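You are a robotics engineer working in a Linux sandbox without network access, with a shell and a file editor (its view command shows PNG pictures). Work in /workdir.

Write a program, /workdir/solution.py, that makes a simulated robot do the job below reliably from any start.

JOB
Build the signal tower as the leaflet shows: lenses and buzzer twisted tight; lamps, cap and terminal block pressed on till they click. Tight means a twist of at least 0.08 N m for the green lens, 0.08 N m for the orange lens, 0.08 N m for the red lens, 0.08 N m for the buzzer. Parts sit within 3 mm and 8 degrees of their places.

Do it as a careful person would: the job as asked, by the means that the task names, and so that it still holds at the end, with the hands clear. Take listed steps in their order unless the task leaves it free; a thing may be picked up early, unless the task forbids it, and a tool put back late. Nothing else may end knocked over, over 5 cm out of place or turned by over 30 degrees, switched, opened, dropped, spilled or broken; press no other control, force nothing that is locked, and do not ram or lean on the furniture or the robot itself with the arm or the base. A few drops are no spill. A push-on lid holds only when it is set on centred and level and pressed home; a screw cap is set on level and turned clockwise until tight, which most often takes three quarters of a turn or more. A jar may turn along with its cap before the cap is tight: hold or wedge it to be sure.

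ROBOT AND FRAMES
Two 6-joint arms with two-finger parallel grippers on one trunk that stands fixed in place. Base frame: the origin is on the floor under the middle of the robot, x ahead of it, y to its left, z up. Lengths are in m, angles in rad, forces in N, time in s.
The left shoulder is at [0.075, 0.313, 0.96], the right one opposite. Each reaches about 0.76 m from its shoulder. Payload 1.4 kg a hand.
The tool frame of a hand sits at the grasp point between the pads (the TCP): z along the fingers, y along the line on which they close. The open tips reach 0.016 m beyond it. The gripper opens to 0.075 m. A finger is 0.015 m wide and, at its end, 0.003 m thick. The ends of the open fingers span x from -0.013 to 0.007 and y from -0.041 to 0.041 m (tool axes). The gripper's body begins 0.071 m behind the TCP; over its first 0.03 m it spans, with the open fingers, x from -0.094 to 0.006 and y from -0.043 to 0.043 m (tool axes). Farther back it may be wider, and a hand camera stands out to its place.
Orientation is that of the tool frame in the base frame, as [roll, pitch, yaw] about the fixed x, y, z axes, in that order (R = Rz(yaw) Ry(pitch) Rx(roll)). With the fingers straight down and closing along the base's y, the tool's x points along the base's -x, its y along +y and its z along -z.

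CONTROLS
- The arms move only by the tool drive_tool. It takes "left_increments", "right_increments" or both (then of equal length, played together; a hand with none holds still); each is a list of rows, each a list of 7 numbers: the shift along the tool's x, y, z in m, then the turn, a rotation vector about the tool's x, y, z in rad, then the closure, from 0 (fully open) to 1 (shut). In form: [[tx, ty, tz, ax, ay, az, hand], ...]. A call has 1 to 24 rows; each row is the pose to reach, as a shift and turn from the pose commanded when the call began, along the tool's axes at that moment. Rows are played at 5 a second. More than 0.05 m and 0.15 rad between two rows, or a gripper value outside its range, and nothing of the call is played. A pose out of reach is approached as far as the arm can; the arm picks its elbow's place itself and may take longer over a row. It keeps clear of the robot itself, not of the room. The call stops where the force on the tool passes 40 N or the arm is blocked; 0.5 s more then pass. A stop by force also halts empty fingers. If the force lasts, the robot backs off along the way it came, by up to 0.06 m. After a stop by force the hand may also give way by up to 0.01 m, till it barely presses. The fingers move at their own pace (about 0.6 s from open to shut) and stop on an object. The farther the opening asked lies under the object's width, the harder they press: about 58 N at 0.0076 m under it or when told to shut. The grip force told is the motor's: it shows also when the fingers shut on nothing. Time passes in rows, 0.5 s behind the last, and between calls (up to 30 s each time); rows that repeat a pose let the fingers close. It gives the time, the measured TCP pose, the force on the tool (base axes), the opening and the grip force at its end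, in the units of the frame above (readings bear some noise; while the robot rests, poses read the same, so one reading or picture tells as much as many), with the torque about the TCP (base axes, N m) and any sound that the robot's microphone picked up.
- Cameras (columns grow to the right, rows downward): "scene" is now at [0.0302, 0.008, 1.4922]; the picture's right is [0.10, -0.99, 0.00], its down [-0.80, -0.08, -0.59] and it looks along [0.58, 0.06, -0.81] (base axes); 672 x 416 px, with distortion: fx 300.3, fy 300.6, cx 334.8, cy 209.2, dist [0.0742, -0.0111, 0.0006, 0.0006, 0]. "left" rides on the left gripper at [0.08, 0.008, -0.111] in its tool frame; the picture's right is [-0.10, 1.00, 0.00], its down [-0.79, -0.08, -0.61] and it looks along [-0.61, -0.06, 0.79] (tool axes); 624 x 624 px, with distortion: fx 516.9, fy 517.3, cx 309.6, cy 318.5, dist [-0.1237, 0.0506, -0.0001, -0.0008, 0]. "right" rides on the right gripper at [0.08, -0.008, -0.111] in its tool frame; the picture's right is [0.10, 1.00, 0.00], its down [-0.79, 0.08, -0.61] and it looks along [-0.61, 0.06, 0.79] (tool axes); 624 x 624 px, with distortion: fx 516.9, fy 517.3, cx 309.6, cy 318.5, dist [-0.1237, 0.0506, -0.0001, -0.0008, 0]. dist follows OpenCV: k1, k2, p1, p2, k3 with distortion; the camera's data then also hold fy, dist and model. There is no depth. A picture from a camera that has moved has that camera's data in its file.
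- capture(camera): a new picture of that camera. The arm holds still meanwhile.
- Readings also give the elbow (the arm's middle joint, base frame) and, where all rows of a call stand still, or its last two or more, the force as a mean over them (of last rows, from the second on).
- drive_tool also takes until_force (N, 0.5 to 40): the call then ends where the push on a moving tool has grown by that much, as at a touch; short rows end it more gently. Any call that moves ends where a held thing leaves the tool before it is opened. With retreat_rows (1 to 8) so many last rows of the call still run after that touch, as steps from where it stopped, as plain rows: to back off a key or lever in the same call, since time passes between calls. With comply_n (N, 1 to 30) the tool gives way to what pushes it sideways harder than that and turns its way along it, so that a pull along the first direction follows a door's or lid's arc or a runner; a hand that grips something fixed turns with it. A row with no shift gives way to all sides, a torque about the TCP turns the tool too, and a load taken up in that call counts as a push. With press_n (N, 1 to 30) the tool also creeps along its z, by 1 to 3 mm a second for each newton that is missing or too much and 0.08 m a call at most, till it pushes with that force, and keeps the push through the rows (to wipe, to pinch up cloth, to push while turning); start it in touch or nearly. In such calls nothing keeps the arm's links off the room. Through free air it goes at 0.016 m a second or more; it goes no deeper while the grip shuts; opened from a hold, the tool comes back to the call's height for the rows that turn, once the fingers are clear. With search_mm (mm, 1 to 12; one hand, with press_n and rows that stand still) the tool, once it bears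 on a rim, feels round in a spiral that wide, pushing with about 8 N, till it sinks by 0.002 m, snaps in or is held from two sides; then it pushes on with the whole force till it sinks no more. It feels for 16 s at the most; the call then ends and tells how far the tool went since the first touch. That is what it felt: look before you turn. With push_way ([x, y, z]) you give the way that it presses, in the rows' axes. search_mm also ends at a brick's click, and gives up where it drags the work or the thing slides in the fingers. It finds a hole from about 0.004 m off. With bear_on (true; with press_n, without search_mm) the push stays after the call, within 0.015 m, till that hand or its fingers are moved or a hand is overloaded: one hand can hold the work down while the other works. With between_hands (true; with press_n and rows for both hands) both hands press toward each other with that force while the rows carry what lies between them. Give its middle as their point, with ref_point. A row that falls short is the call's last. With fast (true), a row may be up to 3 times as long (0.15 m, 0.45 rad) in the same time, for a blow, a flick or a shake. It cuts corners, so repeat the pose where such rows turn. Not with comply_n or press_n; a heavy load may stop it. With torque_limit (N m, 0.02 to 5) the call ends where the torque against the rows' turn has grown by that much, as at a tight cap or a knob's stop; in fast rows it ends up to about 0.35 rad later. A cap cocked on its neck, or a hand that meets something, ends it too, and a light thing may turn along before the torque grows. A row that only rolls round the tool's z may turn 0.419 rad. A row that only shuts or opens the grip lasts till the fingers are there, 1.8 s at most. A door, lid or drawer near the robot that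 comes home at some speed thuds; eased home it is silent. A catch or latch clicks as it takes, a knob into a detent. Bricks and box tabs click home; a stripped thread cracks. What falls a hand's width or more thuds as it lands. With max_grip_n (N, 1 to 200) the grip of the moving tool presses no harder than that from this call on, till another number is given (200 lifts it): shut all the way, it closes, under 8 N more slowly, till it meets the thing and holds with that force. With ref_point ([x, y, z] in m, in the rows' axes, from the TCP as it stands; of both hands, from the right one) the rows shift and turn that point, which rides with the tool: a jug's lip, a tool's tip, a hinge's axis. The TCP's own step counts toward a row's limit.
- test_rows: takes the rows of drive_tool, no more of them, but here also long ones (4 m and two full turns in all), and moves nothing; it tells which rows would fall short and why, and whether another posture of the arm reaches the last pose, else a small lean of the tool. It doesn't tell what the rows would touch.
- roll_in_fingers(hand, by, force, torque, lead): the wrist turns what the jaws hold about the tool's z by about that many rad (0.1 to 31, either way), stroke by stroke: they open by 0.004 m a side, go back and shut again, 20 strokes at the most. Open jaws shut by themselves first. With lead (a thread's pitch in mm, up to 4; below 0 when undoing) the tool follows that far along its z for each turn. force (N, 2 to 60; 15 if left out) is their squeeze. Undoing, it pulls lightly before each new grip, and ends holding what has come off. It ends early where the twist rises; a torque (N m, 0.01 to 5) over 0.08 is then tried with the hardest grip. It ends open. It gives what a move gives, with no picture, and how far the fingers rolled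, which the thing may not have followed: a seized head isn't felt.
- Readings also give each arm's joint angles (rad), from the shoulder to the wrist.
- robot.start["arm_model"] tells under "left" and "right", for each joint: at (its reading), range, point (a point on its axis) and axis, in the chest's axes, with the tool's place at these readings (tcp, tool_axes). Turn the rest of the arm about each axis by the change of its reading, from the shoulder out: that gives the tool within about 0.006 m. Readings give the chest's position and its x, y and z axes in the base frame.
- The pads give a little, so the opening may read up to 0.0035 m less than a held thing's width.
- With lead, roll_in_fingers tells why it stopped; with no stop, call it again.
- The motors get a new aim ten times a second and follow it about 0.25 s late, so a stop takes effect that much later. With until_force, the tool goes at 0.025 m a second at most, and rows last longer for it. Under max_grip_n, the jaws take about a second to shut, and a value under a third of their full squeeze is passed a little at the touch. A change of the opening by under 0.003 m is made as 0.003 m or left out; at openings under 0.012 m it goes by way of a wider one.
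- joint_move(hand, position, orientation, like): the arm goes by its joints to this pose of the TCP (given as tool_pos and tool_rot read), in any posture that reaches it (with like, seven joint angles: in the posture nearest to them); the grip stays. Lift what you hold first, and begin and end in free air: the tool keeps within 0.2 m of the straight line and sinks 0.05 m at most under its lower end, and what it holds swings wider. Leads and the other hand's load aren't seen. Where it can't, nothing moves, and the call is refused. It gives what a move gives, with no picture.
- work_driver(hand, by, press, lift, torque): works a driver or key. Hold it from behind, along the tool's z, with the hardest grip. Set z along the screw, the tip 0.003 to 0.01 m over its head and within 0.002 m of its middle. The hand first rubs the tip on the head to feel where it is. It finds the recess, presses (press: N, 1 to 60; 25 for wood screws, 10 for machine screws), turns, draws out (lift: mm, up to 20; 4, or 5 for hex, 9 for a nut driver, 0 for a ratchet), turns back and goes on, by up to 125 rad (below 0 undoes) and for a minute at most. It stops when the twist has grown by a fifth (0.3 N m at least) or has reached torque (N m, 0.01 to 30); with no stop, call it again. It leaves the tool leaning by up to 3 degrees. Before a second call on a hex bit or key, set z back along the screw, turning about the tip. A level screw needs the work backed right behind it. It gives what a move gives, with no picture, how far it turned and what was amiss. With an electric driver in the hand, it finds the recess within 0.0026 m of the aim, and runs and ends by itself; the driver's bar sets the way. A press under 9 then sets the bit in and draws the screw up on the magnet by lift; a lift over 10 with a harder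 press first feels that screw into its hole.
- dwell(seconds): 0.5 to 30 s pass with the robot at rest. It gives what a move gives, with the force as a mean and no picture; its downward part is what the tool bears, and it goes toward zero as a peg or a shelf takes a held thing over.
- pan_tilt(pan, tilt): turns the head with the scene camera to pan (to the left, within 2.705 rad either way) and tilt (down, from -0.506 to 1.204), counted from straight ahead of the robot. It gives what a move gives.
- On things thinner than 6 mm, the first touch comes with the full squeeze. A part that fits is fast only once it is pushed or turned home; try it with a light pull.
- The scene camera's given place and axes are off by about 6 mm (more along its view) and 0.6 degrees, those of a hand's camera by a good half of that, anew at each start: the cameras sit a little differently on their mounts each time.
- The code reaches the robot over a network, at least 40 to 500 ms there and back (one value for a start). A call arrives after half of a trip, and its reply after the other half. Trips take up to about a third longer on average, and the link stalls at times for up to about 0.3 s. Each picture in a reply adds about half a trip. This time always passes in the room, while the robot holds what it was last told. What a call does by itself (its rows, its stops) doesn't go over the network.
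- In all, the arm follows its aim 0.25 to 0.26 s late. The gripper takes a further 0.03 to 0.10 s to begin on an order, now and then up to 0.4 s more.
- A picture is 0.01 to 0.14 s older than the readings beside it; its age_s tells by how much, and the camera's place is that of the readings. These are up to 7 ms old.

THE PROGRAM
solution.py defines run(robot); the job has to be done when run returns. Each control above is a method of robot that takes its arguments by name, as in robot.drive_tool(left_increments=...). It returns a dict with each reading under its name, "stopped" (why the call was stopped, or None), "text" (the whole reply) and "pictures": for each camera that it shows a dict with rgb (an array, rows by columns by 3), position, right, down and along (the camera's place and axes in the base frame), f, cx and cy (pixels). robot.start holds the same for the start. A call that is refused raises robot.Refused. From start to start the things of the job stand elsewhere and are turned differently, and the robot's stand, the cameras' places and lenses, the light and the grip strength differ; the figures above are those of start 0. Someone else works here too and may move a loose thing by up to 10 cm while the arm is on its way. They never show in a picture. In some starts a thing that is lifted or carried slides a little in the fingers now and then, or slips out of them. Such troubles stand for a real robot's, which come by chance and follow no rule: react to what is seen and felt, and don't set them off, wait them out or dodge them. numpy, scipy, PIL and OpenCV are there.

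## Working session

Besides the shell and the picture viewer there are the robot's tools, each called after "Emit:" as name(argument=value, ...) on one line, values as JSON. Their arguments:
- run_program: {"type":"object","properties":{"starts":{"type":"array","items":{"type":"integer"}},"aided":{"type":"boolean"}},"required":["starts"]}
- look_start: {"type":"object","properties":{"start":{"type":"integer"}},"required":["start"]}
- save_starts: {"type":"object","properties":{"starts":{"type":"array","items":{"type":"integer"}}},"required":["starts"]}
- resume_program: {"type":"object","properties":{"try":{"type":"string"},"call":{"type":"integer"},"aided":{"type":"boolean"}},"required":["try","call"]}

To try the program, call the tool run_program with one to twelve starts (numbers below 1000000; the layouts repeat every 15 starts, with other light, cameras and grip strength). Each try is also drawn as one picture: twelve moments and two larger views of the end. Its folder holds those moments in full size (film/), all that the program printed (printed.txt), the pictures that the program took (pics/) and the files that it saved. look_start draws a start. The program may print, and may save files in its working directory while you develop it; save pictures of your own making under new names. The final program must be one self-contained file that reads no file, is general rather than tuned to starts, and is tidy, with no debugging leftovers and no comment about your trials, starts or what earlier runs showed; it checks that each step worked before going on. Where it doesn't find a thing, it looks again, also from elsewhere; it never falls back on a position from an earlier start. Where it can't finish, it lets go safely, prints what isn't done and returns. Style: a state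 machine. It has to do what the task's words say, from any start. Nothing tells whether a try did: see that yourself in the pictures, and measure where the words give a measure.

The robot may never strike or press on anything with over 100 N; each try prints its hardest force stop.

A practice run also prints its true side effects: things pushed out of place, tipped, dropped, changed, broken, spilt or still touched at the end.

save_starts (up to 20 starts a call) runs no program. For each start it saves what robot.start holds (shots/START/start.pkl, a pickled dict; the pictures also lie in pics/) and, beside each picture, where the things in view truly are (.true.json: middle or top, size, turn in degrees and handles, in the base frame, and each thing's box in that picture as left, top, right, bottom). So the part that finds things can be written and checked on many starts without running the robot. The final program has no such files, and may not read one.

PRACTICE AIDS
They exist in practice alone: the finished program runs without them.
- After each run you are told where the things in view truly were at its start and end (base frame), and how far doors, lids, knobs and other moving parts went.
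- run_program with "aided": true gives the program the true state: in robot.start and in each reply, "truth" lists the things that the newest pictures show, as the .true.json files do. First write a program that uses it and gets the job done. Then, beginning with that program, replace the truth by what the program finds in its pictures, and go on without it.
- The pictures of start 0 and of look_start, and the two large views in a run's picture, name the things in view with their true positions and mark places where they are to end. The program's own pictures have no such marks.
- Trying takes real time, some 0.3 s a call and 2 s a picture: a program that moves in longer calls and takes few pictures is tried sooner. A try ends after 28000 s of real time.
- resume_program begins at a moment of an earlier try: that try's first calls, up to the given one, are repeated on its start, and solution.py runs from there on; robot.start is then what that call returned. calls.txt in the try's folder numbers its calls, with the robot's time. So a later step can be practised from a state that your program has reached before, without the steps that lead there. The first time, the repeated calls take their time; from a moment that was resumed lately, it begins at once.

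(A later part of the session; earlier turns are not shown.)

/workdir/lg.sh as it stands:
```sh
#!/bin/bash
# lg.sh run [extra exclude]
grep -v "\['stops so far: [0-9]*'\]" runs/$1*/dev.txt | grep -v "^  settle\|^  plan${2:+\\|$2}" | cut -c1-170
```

Emit:
run_program(starts=[74,73,77])

```text
start 74: the program ran to its end; ended at 1602 s after 664 calls; force stops 0; side effects: none; picture: runs/029_start74/film.png
truly, at the start (base frame, m): tower foot middle [0.488, 0.16, 0.765], turned 161.0 degrees; joint ring middle [0.334, -0.022, 0.769], turned -89.0 degrees; joint ring middle [0.337, -0.197, 0.769], turned -89.0 degrees; joint ring middle [0.414, -0.02, 0.769], turned -89.0 degrees; joint ring middle [0.417, -0.196, 0.769], turned -89.0 degrees; green lamp middle [0.365, 0.51, 0.774], turned -84.0 degrees; green lens middle [0.548, 0.353, 0.781], turned -84.0 degrees; orange lamp middle [0.384, 0.335, 0.774], turned -84.0 degrees; orange lens middle [0.454, 0.431, 0.781], turned -84.0 degrees; red lamp middle [0.374, 0.422, 0.774], turned -84.0 degrees; red lens middle [0.529, 0.528, 0.781], turned -84.0 degrees; buzzer middle [0.499, -0.018, 0.776], turned -89.0 degrees; tower cap middle [0.502, -0.194, 0.767], turned -89.0 degrees; terminal block middle [0.335, -0.109, 0.765], turned -89.0 degrees; tower fittings board middle [0.415, -0.108, 0.753], turned -89.0 degrees; tower parts board middle [0.454, 0.431, 0.75], turned -84.0 degrees
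truly, at the end (base frame, m): tower foot middle [0.488, 0.16, 0.765], turned 160.0 degrees; joint ring middle [0.488, 0.16, 0.82], turned -37.0 degrees; joint ring middle [0.488, 0.16, 0.894], turned -37.0 degrees; joint ring middle [0.488, 0.16, 0.857], turned -50.0 degrees; green lens middle [0.488, 0.16, 0.807], turned 71.0 degrees; orange lens middle [0.488, 0.16, 0.844], turned 60.0 degrees; red lens middle [0.488, 0.16, 0.881], turned 52.0 degrees; buzzer middle [0.488, 0.16, 0.913], turned 108.0 degrees; tower cap middle [0.488, 0.16, 0.93], turned -55.0 degrees; terminal block middle [0.451, 0.21, 0.768], turned -20.0 degrees; tower parts board middle [0.454, 0.431, 0.75], turned -84.0 degrees; tower fittings board middle [0.416, -0.108, 0.753], turned -89.0 degrees
joint ring: TEST DROP
joint ring: TEST DROP
joint ring: TEST DROP
joint ring: TEST DROP
joint ring: it isn't home
joint ring: it isn't home
cap: TEST DROP
The tower is built.

start 73: the program ran to its end; ended at 1660 s after 756 calls; force stops 0; side effects: none; picture: runs/029_start73/film.png
truly, at the start (base frame, m): tower foot middle [0.57, 0.03, 0.765], turned 36.0 degrees; joint ring middle [0.464, -0.145, 0.769], turned -113.0 degrees; joint ring middle [0.394, -0.306, 0.769], turned -113.0 degrees; joint ring middle [0.538, -0.177, 0.769], turned -113.0 degrees; joint ring middle [0.468, -0.338, 0.769], turned -113.0 degrees; green lamp middle [0.421, 0.371, 0.774], turned -79.0 degrees; green lens middle [0.617, 0.231, 0.781], turned -79.0 degrees; orange lamp middle [0.455, 0.199, 0.774], turned -79.0 degrees; orange lens middle [0.517, 0.3, 0.781], turned -79.0 degrees; red lamp middle [0.438, 0.285, 0.774], turned -79.0 degrees; red lens middle [0.583,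 0.403, 0.781], turned -79.0 degrees; buzzer middle [0.615, -0.21, 0.776], turned -113.0 degrees; tower cap middle [0.545, -0.372, 0.767], turned -113.0 degrees; terminal block middle [0.429, -0.225, 0.765], turned -113.0 degrees; tower parts board middle [0.517, 0.3, 0.75], turned -79.0 degrees; tower fittings board middle [0.502, -0.257, 0.753], turned -113.0 degrees
truly, at the end (base frame, m): tower foot middle [0.568, 0.032, 0.765], turned 33.0 degrees; joint ring middle [0.568, 0.032, 0.782], turned -116.0 degrees; joint ring middle [0.568, 0.032, 0.857], turned -58.0 degrees; joint ring middle [0.568, 0.032, 0.82], turned -116.0 degrees; joint ring middle [0.568, 0.032, 0.894], turned -95.0 degrees; green lens middle [0.568, 0.032, 0.807], turned 76.0 degrees; orange lens middle [0.568, 0.032, 0.844], turned 71.0 degrees; red lamp middle [0.568, 0.031, 0.879], turned -107.0 degrees; red lens middle [0.568, 0.032, 0.881], turned 60.0 degrees; buzzer middle [0.568, 0.032, 0.913], turned 90.0 degrees; tower cap middle [0.568, 0.032, 0.93], turned -72.0 degrees; terminal block middle [0.631, 0.031, 0.768], turned -146.0 degrees; tower fittings board middle [0.502, -0.257, 0.753], turned -113.0 degrees; tower parts board middle [0.517, 0.3, 0.75], turned -79.0 degrees
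terminal block: it isn't home
terminal block: it isn't home
joint ring: TEST DROP
joint ring: TEST DROP
joint ring: TEST DROP
joint ring: TEST DROP
cap: TEST DROP
The tower is built.

start 77: the program ran to its end; ended at 1510 s after 716 calls; force stops 0; side effects: none; picture: runs/029_start77/film.png
truly, at the start (base frame, m): tower foot middle [0.506, 0.043, 0.765], turned -104.0 degrees; joint ring middle [0.382, -0.191, 0.769], turned -74.0 degrees; joint ring middle [0.429, -0.36, 0.769], turned -74.0 degrees; joint ring middle [0.46, -0.169, 0.769], turned -74.0 degrees; joint ring middle [0.506, -0.339, 0.769], turned -74.0 degrees; green lamp middle [0.382, 0.385, 0.774], turned -91.0 degrees; green lens middle [0.545, 0.206, 0.781], turned -91.0 degrees; orange lamp middle [0.38, 0.209, 0.774], turned -91.0 degrees; orange lens middle [0.461, 0.295, 0.781], turned -91.0 degrees; red lamp middle [0.381, 0.297, 0.774], turned -91.0 degrees; red lens middle [0.547, 0.382, 0.781], turned -91.0 degrees; buzzer middle [0.541, -0.146, 0.776], turned -74.0 degrees; tower cap middle [0.588, -0.316, 0.767], turned -74.0 degrees; terminal block middle [0.406, -0.275, 0.765], turned -74.0 degrees; tower parts board middle [0.461, 0.295, 0.75], turned -91.0 degrees; tower fittings board middle [0.483, -0.254, 0.753], turned -74.0 degrees
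truly, at the end (base frame, m): tower foot middle [0.506, 0.043, 0.765], turned -104.0 degrees; joint ring middle [0.506, 0.043, 0.82], turned -53.0 degrees; joint ring middle [0.506, 0.043, 0.894], turned -53.0 degrees; joint ring middle [0.506, 0.043, 0.782], turned -54.0 degrees; joint ring middle [0.506, 0.043, 0.857], turned -54.0 degrees; green lens middle [0.506, 0.043, 0.807], turned 71.0 degrees; orange lens middle [0.506, 0.043, 0.844], turned 62.0 degrees; red lamp middle [0.506, 0.043, 0.879], turned -118.0 degrees; red lens middle [0.506, 0.043, 0.881], turned 51.0 degrees; buzzer middle [0.506, 0.043, 0.913], turned 125.0 degrees; tower cap middle [0.506, 0.043, 0.93], turned -36.0 degrees; terminal block middle [0.46, 0.001, 0.768], turned -104.0 degrees; tower fittings board middle [0.482, -0.253, 0.753], turned -75.0 degrees; tower parts board middle [0.461, 0.295, 0.75], turned -91.0 degrees
joint ring: TEST DROP
joint ring: TEST DROP
joint ring: the fingers didn't shut on it
joint ring: the fingers didn't shut on it
joint ring: TEST DROP
joint ring: TEST DROP
cap: TEST DROP
The tower is built.
```

```bash
cd /workdir && for r in 029_start73 028_start73 028_start74; do echo == $r; grep -v "^  settle" runs/$r/dev.txt | awk '/## take 0/{f=1} f{print} /## choose 1/{exit}' | grep -E "line_up \[|seat \[|slide|push|back_off \[|take \[|XX" | cut -c1-130; done; grep -m2 "plan" runs/029_start73/dev.txt;  ./lg.sh 029_start77 | awk '/## approach 4/{n++} n>=2{print} /## bring 4/{if(n>=2)exit}' | cut -c1-130 | head -50
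```

```text
== 029_start73
    take [-203.3 -262.6 19.3|-0.0 0.4 30.1] F [-2.2, 2.2, -1.0] Tz -0.05 w 0.0129 57.7
    line_up [0.3 0.0 10.2|0.0 0.1 -0.1] F [0.4, -0.7, 0.6] Tz 0.01 w 0.0129 57.1
    slide True 3 [-0.3 0.1 6.4]
    slide False 3 [-3.7 -0.6 5.0]
    slide False 0 [-3.7 -0.6 5.0]
    seat [-2.6 -2.7 5.0|0.2 -0.7 -0.2] F [2.3, 1.3, 2.2] Tz 0.04 w 0.0129 56.8
    push 19 False [-1.4 -1.6 6.4|-0.2 0.1 -0.1] F [-3.8, -3.3, 2.2] Tz -0.03 w 0.0129 57.2
    back_off [-2.2 -0.3 10.6|-0.4 0.4 0.0] F [3.4, 2.1, 0.1] Tz -0.03 w 0.0129 56.8
    line_up [-0.5 0.0 10.1|0.0 0.0 -0.1] F [-1.7, -1.9, -0.4] Tz 0.02 w 0.0129 56.8
    slide True 3 [-0.5 1.0 6.4]
    slide False 3 [-3.0 1.0 5.1]
    slide False 0 [-3.0 1.0 5.1]
    seat [-3.0 -1.1 5.1|0.4 -0.6 0.1] F [3.1, 1.5, 0.7] Tz -0.08 w 0.0129 57.3
    push 24 False [-1.7 -0.6 6.7|-0.2 0.3 0.1] F [-5.3, -2.1, 1.4] Tz -0.02 w 0.0129 56.4
    back_off [-1.9 -0.8 10.8|-0.5 0.5 -0.0] F [0.7, 0.4, -1.8] Tz -0.03 w 0.0129 56.8
    line_up [-0.0 -0.0 12.0|0.3 0.3 -0.2] F [1.0, -0.4, -0.6] Tz 0.01 w 0.0129 57.2
    slide True 5 [-0.5 0.8 5.5]
    slide False 8 [-2.7 -2.5 5.1]
    slide False 9 [-2.1 2.8 5.0]
    seat [-3.4 1.0 5.0|-1.4 -0.0 -1.4] F [-2.6, -3.5, 3.7] Tz 0.06 w 0.0129 57.4
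    push 29 True [-3.9 1.6 -0.8|0.5 0.1 -0.5] F [-10.6, -7.3, 8.5] Tz -0.03 w 0.0129 57.2
== 028_start73
    take [-207.9 -258.8 19.4|0.2 0.6 32.0] F [-0.2, 0.5, -1.4] Tz -0.02 w 0.0131 56.6
    line_up [-0.3 -0.3 10.5|-0.3 0.0 -0.4] F [-2.9, -1.7, -0.1] Tz -0.01 w 0.0131 56.7
    slide True 4 [-0.9 -0.3 6.2]
    slide False 2 [-3.6 1.0 5.5]
    slide False 0 [-3.6 1.0 5.5]
    seat [-3.5 -1.3 5.5|0.2 -0.1 0.3] F [1.3, 0.1, -0.2] Tz 0.03 w 0.0131 57.2
    push 19 False [2.5 1.0 8.6|0.1 -0.4 -0.1] F [5.3, 3.4, -1.2] Tz -0.01 w 0.0131 57.1
    back_off [-1.4 -0.6 9.3|-0.7 0.1 -0.0] F [2.8, 1.2, -0.9] Tz 0 w 0.0131 56.8
    line_up [0.0 0.6 12.4|-0.0 0.5 0.0] F [-2.3, -1.3, 0.2] Tz 0.01 w 0.0131 57.2
    slide False 3 [-2.6 0.2 3.9]
    slide False 0 [-2.6 0.2 3.9]
    slide False 0 [-2.6 0.2 3.9]
    seat [-2.3 -1.3 3.9|-0.7 1.3 -0.4] F [-9.1, -6.1, 4.8] Tz 0.02 w 0.0131 57.1
    push 24 True [-3.2 -1.0 0.7|-0.0 0.8 -0.3] F [-8.6, -5.0, -0.5] Tz -0.01 w 0.0131 57
== 028_start74
    take [-113.9 -318.9 18.2|0.3 0.5 -69.3] F [3.3, -5.0, -2.8] Tz 0.06 w 0.0129 55
    line_up [0.3 0.1 11.2|-0.1 0.2 -0.2] F [0.9, 0.0, -0.6] Tz -0.02 w 0.0129 55.1
    slide False 4 [-2.9 -0.2 6.4]
    slide False 0 [-2.9 -0.2 6.4]
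    seat [-2.8 0.8 6.4|-0.1 -0.8 -0.1] F [2.9, -0.6, 0.0] Tz -0.01 w 0.0129 54.8
    push 19 True [-1.2 0.5 1.1|0.3 0.3 -0.1] F [0.1, 0.4, -0.6] Tz -0.03 w 0.0129 54.9
    back_off [-0.5 0.5 12.9|0.6 1.6 -0.2] F [-5.0, 2.2, 0.4] Tz -0.03 w 0.0129 55
    line_up [0.5 -0.3 10.4|0.1 -0.6 -0.3] F [-0.2, 0.6, 0.1] Tz -0.01 w 0.0129 55.4
    seat [-1.4 1.1 1.8|-0.2 -0.0 -0.2] F [0.3, -0.4, 4.4] Tz 0.05 w 0.0129 54.8
    push 29 True [-0.8 1.2 1.0|-0.1 0.2 0.1] F [0.9, 0.2, -0.2] Tz -0.01 w 0.0129 54.8
  plan right 0.8 0.223 0.53 part [435.0 -215.0 778.0] 0
  plan right 0.8 1.17 0.653 part [432.3 -226.3 778.1] 1.17
## approach 4 joint ring call 236 foot [506.6 27.6]
  fit 71 see_part [6.3 7.3 0.2|-0.2 -0.0 -0.0] sup 0.84 sc 0.68 n 316 1.0s
  fit 72 approach [-0.2 -1.9 -1.6|0.6 -0.2 -74.1] sup 0.71 sc 0.51 n 168 1.7s
  fit 73 see_part [-0.4 -0.5 -0.0|-0.2 0.1 0.0] sup 0.82 sc 0.63 n 346 0.6s
## take 4 joint ring call 241 foot [506.6 27.6]
  fit 74 see_part [-0.1 -0.3 -0.2|-0.1 0.1 0.0] sup 0.86 sc 0.62 n 399 0.6s
  XX take 4 joint ring Setback("the fingers didn't shut on it")
## recover 4 joint ring call 248 foot [506.6 27.6]
## survey 4 joint ring call 251 foot [506.6 27.6]
  scene pic 50
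## choose 4 joint ring call 253 foot [507.3 27.5]
## approach 4 joint ring call 253 foot [507.3 27.5]
  fit 75 see_part [2.5 7.6 0.2|-0.2 0.0 0.0] sup 0.85 sc 0.67 n 316 1.1s
  fit 76 approach [-0.4 -2.1 -1.5|0.6 -0.6 -74.5] sup 0.88 sc 0.61 n 173 1.8s
  fit 77 see_part [-0.5 0.0 -0.1|-0.2 0.1 0.0] sup 0.84 sc 0.64 n 347 0.7s
## take 4 joint ring call 258 foot [507.3 27.5]
  fit 78 see_part [-0.2 -0.4 -0.2|-0.2 0.0 -0.0] sup 0.83 sc 0.60 n 411 0.6s
  XX take 4 joint ring Setback("the fingers didn't shut on it")
## recover 4 joint ring call 264 foot [507.3 27.5]
## survey 4 joint ring call 267 foot [507.3 27.5]
  scene pic 54
## choose 4 joint ring call 269 foot [505.8 27.1]
## approach 4 joint ring call 269 foot [505.8 27.1]
  fit 79 see_part [4.3 7.6 0.1|-0.3 0.0 0.0] sup 0.86 sc 0.67 n 318 0.9s
  fit 80 approach [-2.3 -2.4 -0.1|0.3 -0.5 -74.7] sup 0.83 sc 0.64 n 178 1.8s
  fit 81 see_part [-0.8 0.6 -0.0|-0.1 0.1 0.0] sup 0.84 sc 0.63 n 347 0.6s
## take 4 joint ring call 274 foot [505.8 27.1]
  fit 82 see_part [-0.2 -0.1 0.1|-0.1 0.0 -0.0] sup 0.86 sc 0.61 n 412 0.7s
    take [-120.3 -220.1 -27.8|-0.2 0.3 -21.2] F [0.4, -0.3, -0.7] Tz 0.02 w 0.055 15.7
## bring 4 joint ring call 282 foot [505.8 27.1]
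```

```bash
cd /workdir && ls && wc -l src/*.py && cat src/g_build.py
```

```text
cal.py
crop.py
dev.txt
devlib.py
devrun.py
dv.py
ed.py
exp.py
exp2.py
exp3.py
exp4.py
exp5.py
exp6.py
exp7.py
fv.py
kin.py
lg.sh
lm.py
m1.py
m2.py
meas.py
mk.py
mont.py
pics
runs
shots
solution.py
src
start0
t1.py
t10.py
t11.py
t12.py
t13.py
t14.py
t15.py
t16.py
t17.py
t18.py
t19.py
t2.py
t20.py
t21.py
t22.py
t23.py
t24.py
t25.py
t26.py
t27.py
t28.py
t29.py
t3.py
t30.py
t31.py
t32.py
t33.py
t34.py
t35.py
t36.py
t37.py
t38.py
t39.py
t4.py
t40.py
t41.py
t42.py
t43.py
t44.py
t45.py
t46.py
t47.py
t48.py
t5.py
t6.py
t7.py
t8.py
t9.py
tmp
vis.py
   77 src/a_head.py
  142 src/b_shape.py
  260 src/c_see.py
  105 src/c_survey.py
   46 src/d_chain.py
  275 src/e_arm.py
  102 src/f_steps.py
  573 src/g_build.py
 1580 total


# ---------------------------------------------------------------- the job

class Builder:
    """The state machine: each state is a method that returns the next one."""
    STROKE = 0.4        # how far the hand swings to either side in a twist
    THREAD = 3.7        # how far a part is turned at the least
    TIGHT = 0.18        # the twist, in N m, that counts as tight with the joints' friction in it
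    ATTEMPTS = 7        # at seating one part
    PATIENCE = 8        # setbacks allowed in one step
    GAZES = ((0.1, 1.0), (0.1, 0.94), (0.22, 1.06), (-0.02, 1.06))      # the head's pan and tilt

    def __init__(self, robot):
        self.robot = robot
        self.arms = [Arm(robot, "left"), Arm(robot, "right")]
        self.untaught = list(self.arms)
        self.steps = leaflet()
        self.done = 0                           # how many steps are finished
        self.setbacks = 0                       # in the present step
        self.tries = 0                          # at seating the present part
        self.foot = upright(UP * FOOT.top)      # pose of the top of its post
        self.stand = None                       # where the foot was first seen
        self.waiting = {}                       # kind -> likely poses, best first
        self.misses = []                        # (name, position) where a thing was sought in vain
        self.part = None                        # pose of the present part where it waits
        self.plan = None
        self.held = None                        # the part's pose in the tool's frame
        self.seated = False                     # whether the part has been set on its seat
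        self.loose = None                       # its pose, if it was let go there short of home
        self.turned = 0.0                       # how far it has been twisted there
        self.fast = False                       # whether it has clicked or is tight

    def run(self):
        state = self.start
        while state:
            try:
                state = state()
            except (Setback, self.robot.Refused) as reason:
                print(f"{self.step.kind.name}: {reason}")
                self.setbacks += 1
                state = (self.recover if self.setbacks < self.PATIENCE else
                         self.give_up if self.setbacks < self.PATIENCE + 3 else None)
        missing = [step.kind.name for step in self.steps[self.done:]]
        print("Not done: " + ", ".join(missing) if missing else "The tower is built.")

    @property
    def step(self):
        return self.steps[min(self.done, len(self.steps) - 1)]

    @property
    def arm(self):
        return self.plan.arm

    def needed(self, kind):
        return sum(step.kind is kind for step in self.steps[self.done:])

    # -- the tower so far

    def tower(self, count=None):
        """The shape of the tower after so many steps, and the pose of its top."""
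        parts = [(FOOT, FOOT.top)] + [(s.kind, s.top) for s in self.steps[1:self.done if count is None else count]]
        top = max(height for _, height in parts)
        shape = sum((kind.shape.shifted(UP * (height - top)) for kind, height in parts), Shape())
        return shape, upright([*self.foot[:2, 3], top], yaw_of(self.foot))

    def home(self):
        """The pose where the present part belongs."""
        seat = self.foot @ pose(HEADER_AT) if self.step.kind is TERMINAL else self.foot
        return upright([*seat[:2, 3], self.step.top], yaw_of(self.foot))

    def see_tower(self, arm, view, shift=0.004, tilt=0.03):
        shape, guess = self.tower()
        fit = locate(view, shape, guess, shift, tilt)
        if fit.support < 0.55:
            self.misses.append((FOOT.name, self.foot[:3, 3].copy()))
            raise Setback("the tower isn't where it was")
        if self.step.kind is TERMINAL and self.held is not None:
            turns = [fit.place @ upright((0, 0, 0), angle) for angle in np.arange(-5, 6) * 1.5 * shift]
            fit = max((refine(view, shape + PLATE, place, place, [0.002] * 3 + [0.02] * 3) for place in turns),
                      key=lambda fit: fit.score)
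        place = arm.learn(fit.place, guess[2, 3])
        self.foot = upright([*place[:2, 3], FOOT.top], yaw_of(place))

    def spot_tower(self, survey):
        shape, top = self.tower()
        shown = next((s for s in reversed(self.steps[1:self.done]) if s.kind is not JOINT), None)
        height = top[2, 3]
        spots = ((*FOOT.spots[1][:2], (height - FOOT.top) / MM + 30), shown.kind.spots[0]) if shown else FOOT.spots
        near = survey.distance_to(self.foot[:3, 3]) < (np.inf if self.stand is None else 0.15)
        found = survey.spot(replace(FOOT, shape=shape, top=height, spots=spots), near, on_board=False)
        if not found:
            raise Setback("the foot isn't to be seen")
        self.foot[:2, 3] = found[0][1][:2, 3]
        if self.stand is None:
            self.stand = self.foot[:3, 3].copy()
        if self.done == 0:
            away = survey.distance_to(self.foot[:3, 3])
            for _, header in survey.spot(SOCKET, (away > 0.045) & (away < 0.08), on_board=False)[:1]:
                bearing = np.arctan2(*(header - self.foot)[1::-1, 3]) - np.arctan2(*HEADER_AT[1::-1])
                self.foot = upright(self.foot[:3, 3], bearing)

    # -- keeping clear

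    def obstacles(self):
        """The other waiting parts, and the tower, each as a list of (top's middle, radius)."""
        parts = [(place[:3, 3], kind.width / 2) for kind, places in self.waiting.items()
                 for place in places[:self.needed(kind)] if place is not self.part]
        top = self.tower()[1][:3, 3]
        return parts, [(top, 0.0235), (top - UP * 0.011, 0.028)]

    def safe_height(self):
        return max(self.tower(self.done + self.seated)[1][2, 3], 0.803) + (0.045 if self.held is None else 0.06)

    def go_over(self, arm, goal):
        """Takes the hand to the goal over all that stands."""
        for other in self.arms:
            if other is not arm:
                self.withdraw(other)
        arm.travel(*(nudged(place, UP * max(self.safe_height() - place[2, 3], 0)) for place in (arm.tool, goal)), goal)

    def withdraw(self, arm):
        if not arm.parked:
            arm.travel(nudged(arm.tool, UP * max(self.safe_height() - arm.tool[2, 3], 0.005)))
            arm.park()

    # -- planning a step

    def can_put(self, arm, tool, margins):
        step, (parts, tower) = self.step, self.obstacles()
        opening = step.width_for(tool, self.home()) + step.release
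        return (carry(tool, FINGERTIP)[2] > SOCKET.top + 0.0015
                and hand_is_clear(tool, opening, parts if step.kind.round else parts + tower, margins[1])
                and arm.reaches_over(tool, step.clears + 0.015, margins[0]))

    def can_take(self, arm, tool, margins):
        step, (parts, tower) = self.step, self.obstacles()
        return (hand_is_clear(tool, step.width_for(tool, self.part) + 0.024, parts + tower, margins[1])
                and arm.reaches_over(tool, step.tips + 0.01, margins[0]))

    def plans(self, arm, margins, known_yaw):
        """The arm's ways of holding the part that work both where it is and at its home, with their costs."""
        step, part, home = self.step, self.part, self.home()
        from_part, from_home = arm.chain.bearing(part[:3, 3]), arm.chain.bearing(home[:3, 3])
        groups = [(from_part + SWINGS, from_home + SWINGS, 0.0)]
        if known_yaw and step.kind is TERMINAL:
            groups = [(headings(part, [side], from_part), headings(home, [side], from_home), penalty)
                      for side, penalty in ((np.pi / 2, 0.0), (0, 0.15))]
        elif known_yaw:
            groups = [(headings(part, (np.pi / 2, 0, 0.3, -0.3, 0.6, -0.6), from_part), from_home + SWINGS, 0.0)]
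        for takes, puts, penalty in groups:
            for pitch in PITCHES:
                put = first(h for h in puts if self.can_put(arm, step.grasp(home, h, pitch), margins))
                take = None if put is None else first(
                    h for h in takes if self.can_take(arm, step.grasp(part, h, pitch), margins))
                if take is not None:
                    swing = abs(take - from_part) + abs(put - from_home) + abs(from_part)
                    yield pitch + penalty + 0.2 * swing, Plan(arm, pitch, take, put)
                    break

    def make_plan(self, known_yaw):
        for margins in MARGINS:
            plans = [plan for arm in self.arms for plan in self.plans(arm, margins, known_yaw)]
            if plans:
                return min(plans, key=lambda item: item[0])[1]
        raise Setback("no arm reaches both it and its place")

    def all_in_reach(self):
        """Whether, for each part that is left, one arm reaches both it and its place."""
        def reaches(arm, step, top):
            return arm.reaches_over(step.grasp(pose(top), arm.chain.bearing(top), PITCHES[-1]), step.clears + 0.015, 0.015)

        return all(any(reaches(arm, step, place[:3, 3]) and reaches(arm, step, np.r_[self.foot[:2, 3], step.top])
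                       for arm in self.arms)
                   for step in self.steps[self.done:] for place in self.waiting[step.kind][:self.needed(step.kind)])

    def find_put(self):
        """Chooses the heading at the tower for the part as it is held; tells whether there is one."""
        bearing = self.arm.chain.bearing(self.home()[:3, 3])
        choices = bearing + SWINGS if self.step.kind.round else self.plan.put + np.array([0, np.pi])
        for margins, self.plan.put in itertools.product((*MARGINS, (-0.004, -0.002)), choices):
            if self.can_put(self.arm, self.tool_for(0), margins):
                return True
        return False

    def part_grasp(self):
        return self.step.grasp(self.part, self.plan.take, self.plan.pitch)

    def tool_for(self, height):
        """The tool's pose that holds the part upright at this height over its home."""
        home = self.home()
        goal = nudged(home, UP * height) @ inverse(self.held)
        swing = wrap(self.plan.put - heading_of(goal))
        return swung(goal, home[:3, 3], swing if self.step.kind.round else np.pi * round(swing / np.pi))

    def height(self):
        """How far the held part is above its home."""
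        return (self.arm.tool @ self.held)[2, 3] - self.step.top

    # -- seeing the part

    def see_part(self, view, shift, tilt, spin=0.0):
        kind, arm = self.step.kind, self.arm
        fit = locate(view.only(kind.colour), kind.shape, self.part, shift, tilt, spin)
        doubt = 8 * max(arm.height_doubt(arm.tool) - 0.0015, 0) + 0.004 * max(self.setbacks - 1, 0)
        level = kind.level_near(fit.place[2, 3], doubt)
        if fit.support < 0.55 or abs(fit.place[2, 3] - level) > 0.01 + doubt:
            raise Setback("it isn't where it was")
        self.part[:] = fit.place
        if tilt_between(fit.place[:3, 2], UP) < 0.08 or kind.width < 0.05:
            place = arm.learn(fit.place, level, 0.01 if kind.width > 0.05 else 0.03)
            self.part[:] = upright(place[:3, 3], yaw_of(place))
        view.covers.append((kind.shape, fit.place))
        return fit.place

    def see_held(self, view, shift=0.003, tilt=0.04):
        kind, tool = self.step.kind, self.arm.tool
        shape, part = kind.shape + TONGUE if kind is TERMINAL else kind.shape, view.only(kind.colour)
        fits = [locate(part, shape, tool @ self.held, *reach, 0.0 if kind.round else 0.04)
                for reach in ((shift, tilt), (0.016, 0.3))]
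        fits = [fit for fit in fits if abs(carry(inverse(tool), fit.place[:3, 3])[1]) < 0.003]
        fit = max(fits, key=lambda fit: fit.merit * (1.15 if fit is fits[0] else 1), default=None)
        if fit is None or fit.support < 0.45:
            raise Setback("it doesn't show in the fingers")
        self.held = inverse(tool) @ fit.place
        view.covers.append((shape, fit.place))

    # -- states

    def start(self):
        for arm in self.arms:
            arm.park()
            arm.set_opening(arm.WIDEST)
        return self.survey

    def survey(self):
        """Finds the tower and the parts that wait, from the head."""
        pan, tilt = self.GAZES[self.setbacks % len(self.GAZES)]
        self.robot.pan_tilt(pan=pan, tilt=tilt)
        survey = Survey(self.robot.capture(camera="scene")["pictures"]["scene"], self.misses)
        self.spot_tower(survey)
        if self.held is not None:
            return self.bring
        survey.rule_out(*self.tower())
        survey.rule_out(HEADER + BLOCK.shifted(UP * 0.018), self.foot @ pose(HEADER_AT))
        free = ramp(survey.distance_to(self.foot[:3, 3]), 0.04, 0.1)
        self.waiting = {}
        for kind in (*LENSES.values(), *LAMPS.values(), TERMINAL, LID, SOUNDER, JOINT):
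            if self.needed(kind):
                self.waiting[kind] = [place for _, place in survey.spot(kind, free)]
                for place in self.waiting[kind][:self.needed(kind)]:
                    survey.rule_out(kind.shape, place)
                    free *= survey.distance_to(place[:3, 3]) > 0.03
        return self.calibrate if self.untaught else self.choose

    def calibrate(self):
        """Each arm looks at the foot from several sides, and so learns its own errors."""
        arm = self.untaught[0]
        arm.expect(self.foot[:3, 3], 0.008 if arm is self.arms[0] else 0.003)
        bearing = arm.chain.bearing(self.foot[:3, 3])
        mounted = False
        for swing, rise, shift, tilt in ((0, 0.055, 0.04, 0.17), (0.45, 0.025, 0.03, 0.12),
                                         (-0.45, 0.025, 0.03, 0.12), (0, 0.02, 0.015, 0.06)):
            arm.travel(backed(grasp_pose(self.foot[:3, 3], 0, bearing + swing, 0.5), rise, 0.8 * rise))
            mounted = mounted or arm.find_fingers()
            self.see_tower(arm, arm.look(), shift, tilt)
        self.withdraw(self.untaught.pop(0))
        return self.calibrate if self.untaught else self.choose

    def draw_back(self):
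        """Draws a foot that has been moved out of reach back to where it stood."""
        posts = [*itertools.chain(*self.obstacles()), (carry(self.foot, HEADER_AT + UP * 0.018), 0.019)]
        rise = self.tower()[1][2, 3] - FOOT.top + 0.05

        def hold(top):
            return grasp_pose(top, 0.026, arm.chain.bearing(self.foot[:3, 3]) + swing, pitch)

        for pitch, swing, arm in itertools.product(PITCHES, SWINGS, self.arms):
            if hand_is_clear(hold(self.foot[:3, 3]), 0.072, posts, 0.002) and all(
                    arm.reaches_over(hold(top), rise, 0.02) for top in (self.foot[:3, 3], self.stand)):
                break
        else:
            self.stand = self.foot[:3, 3].copy()
            return self.choose
        arm.expect(self.foot[:3, 3], 0.01)
        arm.set_opening(arm.WIDEST)
        for spare, shift in ((0.02, 0.03), (0.0, 0.006)):
            self.go_over(arm, backed(hold(self.foot[:3, 3]), rise + spare, 0.015 + spare))
            self.see_tower(arm, arm.look(), shift, 0.06)
        arm.travel(backed(hold(self.foot[:3, 3]), rise - 0.015))
        arm.settle(hold(self.foot[:3, 3]), 1.5 * MM, 2 * MM)
        arm.grip(40)
        if not arm.drag(hold(self.stand), FOOT.width):
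            raise Setback("the foot doesn't come along")
        self.foot[:3, 3] = self.stand
        return self.recover

    def choose(self):
        """Chooses the part, the arm and the way of holding it for the present step."""
        if np.linalg.norm(self.stand - self.foot[:3, 3]) > 0.03 and not self.all_in_reach():
            return self.draw_back
        kind = self.step.kind
        places = sorted(self.waiting[kind][:self.needed(kind)], key=lambda place: np.linalg.norm((place - self.foot)[:2, 3]))
        if not places:
            raise Setback("it isn't to be seen")
        for self.part in places[:-1]:
            with suppress(Setback):
                self.plan = self.make_plan(known_yaw=False)
                return self.approach
        self.part = places[-1]
        self.plan = self.make_plan(known_yaw=False)
        return self.approach

    def approach(self):
        """Finds the part with the hand's camera, if need be from farther off and from another side."""
        step, arm, spot = self.step, self.arm, self.part[:3, 3].copy()
        arm.expect(spot, 0.01)
        self.misses.append((step.kind.name, spot))
        spare = step.tips + 3 * arm.height_doubt(self.part_grasp())
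        for swing, rise, shift, tilt in ((0.0, 0.027, 0.035, 0.08), (0.25, 0.052, 0.045, 0.25)):
            self.go_over(arm, swung(backed(self.part_grasp(), spare + rise, 0.008 + rise), spot, swing))
            view = arm.look()
            with suppress(Setback):
                place = self.see_part(view, shift, tilt, 0.0 if step.kind.round else np.pi / 2)
                break
        else:
            raise Setback("it isn't where it was")
        self.misses.pop()
        if step.kind is JOINT:
            rails = locate(view, RAILS, place, 0.004, 0.02, np.pi / 2)
            self.part[:] = self.part @ upright((0, 0, 0), yaw_of(rails.place) - yaw_of(self.part))
        if step.kind in (JOINT, TERMINAL) or np.linalg.norm(self.part[:3, 3] - spot) > 0.015:
            self.plan = self.make_plan(known_yaw=step.kind in (JOINT, TERMINAL))
            self.arm.expect(self.part[:3, 3], 0.003)
            self.go_over(self.arm, backed(self.part_grasp(), step.tips + 0.02, 0.02))
            self.see_part(self.arm.look(), 0.015, 0.05, 0.0 if step.kind.round else 0.1)
        return self.take

    def take(self):
        """Grips the part and lifts it."""
        step, arm = self.step, self.arm
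        arm.set_opening(step.width_for(self.part_grasp(), self.part) + 0.024)
        arm.travel(backed(self.part_grasp(), step.tips + 0.006))
        self.see_part(arm.look(), 0.005, 0.03, 0.0 if step.kind.round else 0.05)
        arm.settle(self.part_grasp(), 1.0 * MM, 1.0 * MM)
        self.take_hold(self.part)
        arm.move(backed(arm.tool, 0.025), pace=0.5)
        return self.bring

    def take_hold(self, place):
        self.arm.grip(self.step.grip)
        self.held = inverse(self.arm.tool) @ place
        if not self.holds():
            raise Setback("the fingers didn't shut on it")

    def holds(self):
        """Whether the fingers stand as far apart as the part is wide."""
        return abs(self.arm.opening + 0.001 - self.step.width_for(np.eye(4), self.held)) < 0.003

    def bring(self):
        """Carries the part over its place."""
        step, arm = self.step, self.arm
        if not self.find_put():
            return self.put_back
        self.go_over(arm, self.tool_for(step.clears + 0.018))
        arm.expect(self.foot[:3, 3], 0.004)
        view = arm.look()
        self.see_held(view)
        self.see_tower(arm, view, 0.02, 0.05)
        if not self.find_put():
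            return self.put_back
        arm.settle(self.tool_for(step.clears + 0.006), 1.5 * MM, 3 * MM)
        return self.line_up

    def line_up(self):
        """Holds the part just over its seat, till the picture shows them in line."""
        step, arm = self.step, self.arm
        for _ in range(5):
            arm.settle(self.tool_for(step.meets + 0.003))
            view = arm.look()
            self.see_held(view)
            self.see_tower(arm, view)
            miss = difference(self.tool_for(step.meets) @ self.held, arm.tool @ self.held)
            if np.hypot(*miss[:2]) < 0.8 * MM and np.linalg.norm(miss[3:]) < 0.025:
                break
        return self.seat

    def seat(self):
        """Lowers the part into its seat and feels whether it goes in."""
        step, arm = self.step, self.arm
        self.seated = True
        arm.move(self.tool_for(step.meets - 0.004), pace=0.3, least=5)
        arm.move(self.tool_for(self.height() - 0.002), force=-3 * UP, least=4)
        if self.height() > step.meets - 0.003 and not self.feel_for_seat():
            return self.back_off
        if step.way == "press":
            return self.press
        if self.height() > step.meets - 0.002:
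            return self.back_off
        return self.twist if step.way == "twist" else self.release

    def feel_for_seat(self):
        """Slides the part to the middle, and if need be to either side; tells whether it may be in."""
        arm, middle = self.arm, self.tool_for(self.height())
        floor = middle[2, 3] - 1.3 * MM
        if np.linalg.norm((middle - arm.tool)[:2, 3]) > 1.2 * MM:
            arm.slide(middle, floor)
        if self.step.kind.round and self.tries < 2:
            return True
        way = turn(UP * (self.plan.put + (0, 0, np.pi / 2, 0.5, -0.5)[self.tries % 5]))[:, 0]
        slid = [arm.slide(nudged(middle, way * reach), floor) for reach in (-0.007, 0.006)]
        return not all(slid) or arm.tool[2, 3] < floor

    def press(self):
        self.fast = self.arm.push(self.tool_for(0.002), min(19 + 5 * self.tries, 32))
        return self.release if self.fast else self.back_off

    def back_off(self):
        """Pulls lightly on a part that didn't seem to go in."""
        step, arm = self.step, self.arm
        arm.relax()
        arm.move(self.tool_for(step.meets + 0.008), pace=0.5, least=5)
        view = arm.look()
        self.see_held(view)
        self.see_tower(arm, view)
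        if step.way != "lay" and self.height() < 0.003:
            self.fast = step.way == "press"
            return self.release if self.fast else self.twist
        self.seated, self.turned = False, 0.0
        return self.try_again(self.bring)

    def try_again(self, state):
        self.tries, self.fast = self.tries + 1, False
        print(f"{self.step.kind.name}: it isn't home")
        return state if self.tries < self.ATTEMPTS else self.give_up

    def twist(self):
        """Turns the part clockwise, stroke by stroke, with a grip so light that it slides once it is tight."""
        arm, home = self.arm, self.home()
        centre, middle = home[:3, 3], self.step.grasp(home, self.plan.put, self.plan.pitch)
        widest = next((angle for angle in self.STROKE * np.array([1, 0.75, 0.5]) if all(
            arm.can_reach(swung(middle, centre, end), 0.5) for end in (angle, -angle))), 0.3 * self.STROKE)
        self.held = inverse(middle) @ home
        stroke, grip, firm = 0.0, 8, 0
        while self.turned < 4 * np.pi:
            running = self.turned + 2 * widest < self.THREAD - 0.2
            before, stroke = stroke, widest if running else min(widest, 0.17)
            arm.set_opening(0.072)
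            arm.move(*(swung(middle, centre, angle) for angle in np.linspace(-before, stroke, 7)))
            if np.linalg.norm(difference(swung(middle, centre, stroke), arm.tool)[:2]) > 0.003:
                arm.settle(swung(middle, centre, stroke), 2 * MM, 4 * MM, tries=2)
            arm.grip(grip if running else grip + 2)
            arm.move(*(swung(middle, centre, angle) for angle in np.linspace(stroke, -stroke, 7)),
                     force=-3 * UP * running, pace=0.7, least=7)
            self.turned += 2 * stroke
            firm = firm + 1 if arm.twist > self.TIGHT else 0
            arm.relax()
            if self.turned > self.THREAD and firm >= 2:
                self.fast = True
                return self.release
            if self.turned > self.THREAD and not firm:
                grip = min(grip + 1.5, 15)
        self.turned = 0.0
        raise Setback("it doesn't get tight")

    def release(self):
        self.let_go()
        return self.check

    def let_go(self):
        arm = self.arm
        arm.relax()
        arm.set_opening(arm.opening + self.step.release)
        self.held = None
        arm.move(backed(arm.tool, self.step.tips + 0.004), backed(arm.tool, self.step.tips + 0.015, 0.015), pace=0.5)

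    def check(self):
        """Looks whether the part sits where it belongs."""
        step, view, home = self.step, self.arm.look(), self.home()
        if step.kind is JOINT:
            shape, top = self.tower(self.done + 1)
            offset = locate(view, shape, top, 0.006, 0.04).place @ inverse(top)
            view.covers.append((self.tower()[0], offset @ self.tower()[1]))
            home = offset @ home
            fit = refine(view, RING, home, home, [0.001] * 3 + [0.02] * 3)
        else:
            if step.kind is TERMINAL:
                view.covers.append((POST, self.foot))
            fit = locate(view.only(step.kind.colour), step.kind.shape, home, 0.008, 0.05, 0.0 if step.kind.round else 0.05)
        miss = difference(fit.place, home)
        sits = fit.support > 0.6 and abs(miss[2]) < 0.003 and np.hypot(*miss[3:5]) < 0.1
        if sits and (self.fast or step.way == "lay"):
            self.waiting[step.kind] = [place for place in self.waiting[step.kind] if place is not self.part]
            self.done += 1
            self.setbacks, self.tries, self.turned, self.seated, self.fast, self.misses = 0, 0, 0.0, False, False, []
            return self.choose if self.done < len(self.steps) else self.finish
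        if not sits:
            fit = locate(view.only(step.kind.colour), step.kind.shape, nudged(home, UP * 0.005), 0.012, 0.35)
        if fit.support < 0.5:
            self.seated, self.fast, self.turned = False, False, 0.0
            raise Setback("it has come off the tower")
        self.loose = fit.place
        hangs = step.kind is JOINT and np.linalg.norm((fit.place - home)[:2, 3]) < 0.006
        return self.try_again(self.tamp if hangs else self.regrip)

    def tamp(self):
        """Pushes down a ring that hangs on the neck, with a fingertip at either side."""
        arm, touch = self.arm, grasp_pose(self.home()[:3, 3], 0, self.plan.put, self.plan.pitch)
        arm.set_opening(0.051)
        arm.settle(backed(touch, 0.018))
        arm.move(touch, force=-2 * UP, pace=0.3, least=8)
        self.let_go()
        return self.check

    def regrip(self):
        """Takes hold again of a part that lies on its seat but isn't home."""
        step, arm = self.step, self.arm
        place = upright(self.loose[:3, 3], yaw_of(self.home()))
        grasp = step.grasp(place, self.plan.put, self.plan.pitch)
        arm.set_opening(step.width_for(grasp, place) + step.release)
        arm.settle(backed(grasp, step.tips + 0.004))
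        arm.settle(grasp, 1.0 * MM, 1.5 * MM, tries=2)
        self.take_hold(place)
        return self.twist if step.way == "twist" and self.height() < 0.0035 else self.back_off

    def finish(self):
        for arm in self.arms:
            if arm.closure == 1:
                arm.relax()
                arm.set_opening(arm.WIDEST)
            self.withdraw(arm)

    def put_back(self):
        """Sets the held part down where it was taken."""
        self.set_down()
        raise Setback("its place is out of reach as it is held")

    def set_down(self):
        arm = self.arm
        goal = self.part @ inverse(self.held)
        swing = wrap(self.plan.take - heading_of(goal))
        goal = swung(goal, self.part[:3, 3], swing if self.step.kind.round else 0.0)
        if not arm.can_reach(goal, 0.35):
            goal = arm.eased(goal)
        self.go_over(arm, backed(goal, 0.02))
        arm.settle(backed(goal, 0.011))
        arm.move(goal, force=-2 * UP, pace=0.3, least=5)
        self.seated = False
        self.let_go()

    def recover(self):
        """Sorts out where the part is after a setback, and looks anew."""
        if self.held is not None and not self.holds():
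            self.held = None
            self.arm.set_opening(Arm.WIDEST)
        if self.seated:
            return self.release if self.held is None or self.fast else self.back_off
        if self.held is None:
            self.finish()
        else:
            self.go_over(self.arm, self.arm.aside(self.safe_height()))
        return self.survey

    def give_up(self):
        if self.held is not None and self.seated:
            self.let_go()
        elif self.held is not None:
            self.set_down()
        return self.finish


def run(robot):
    Builder(robot).run()
```

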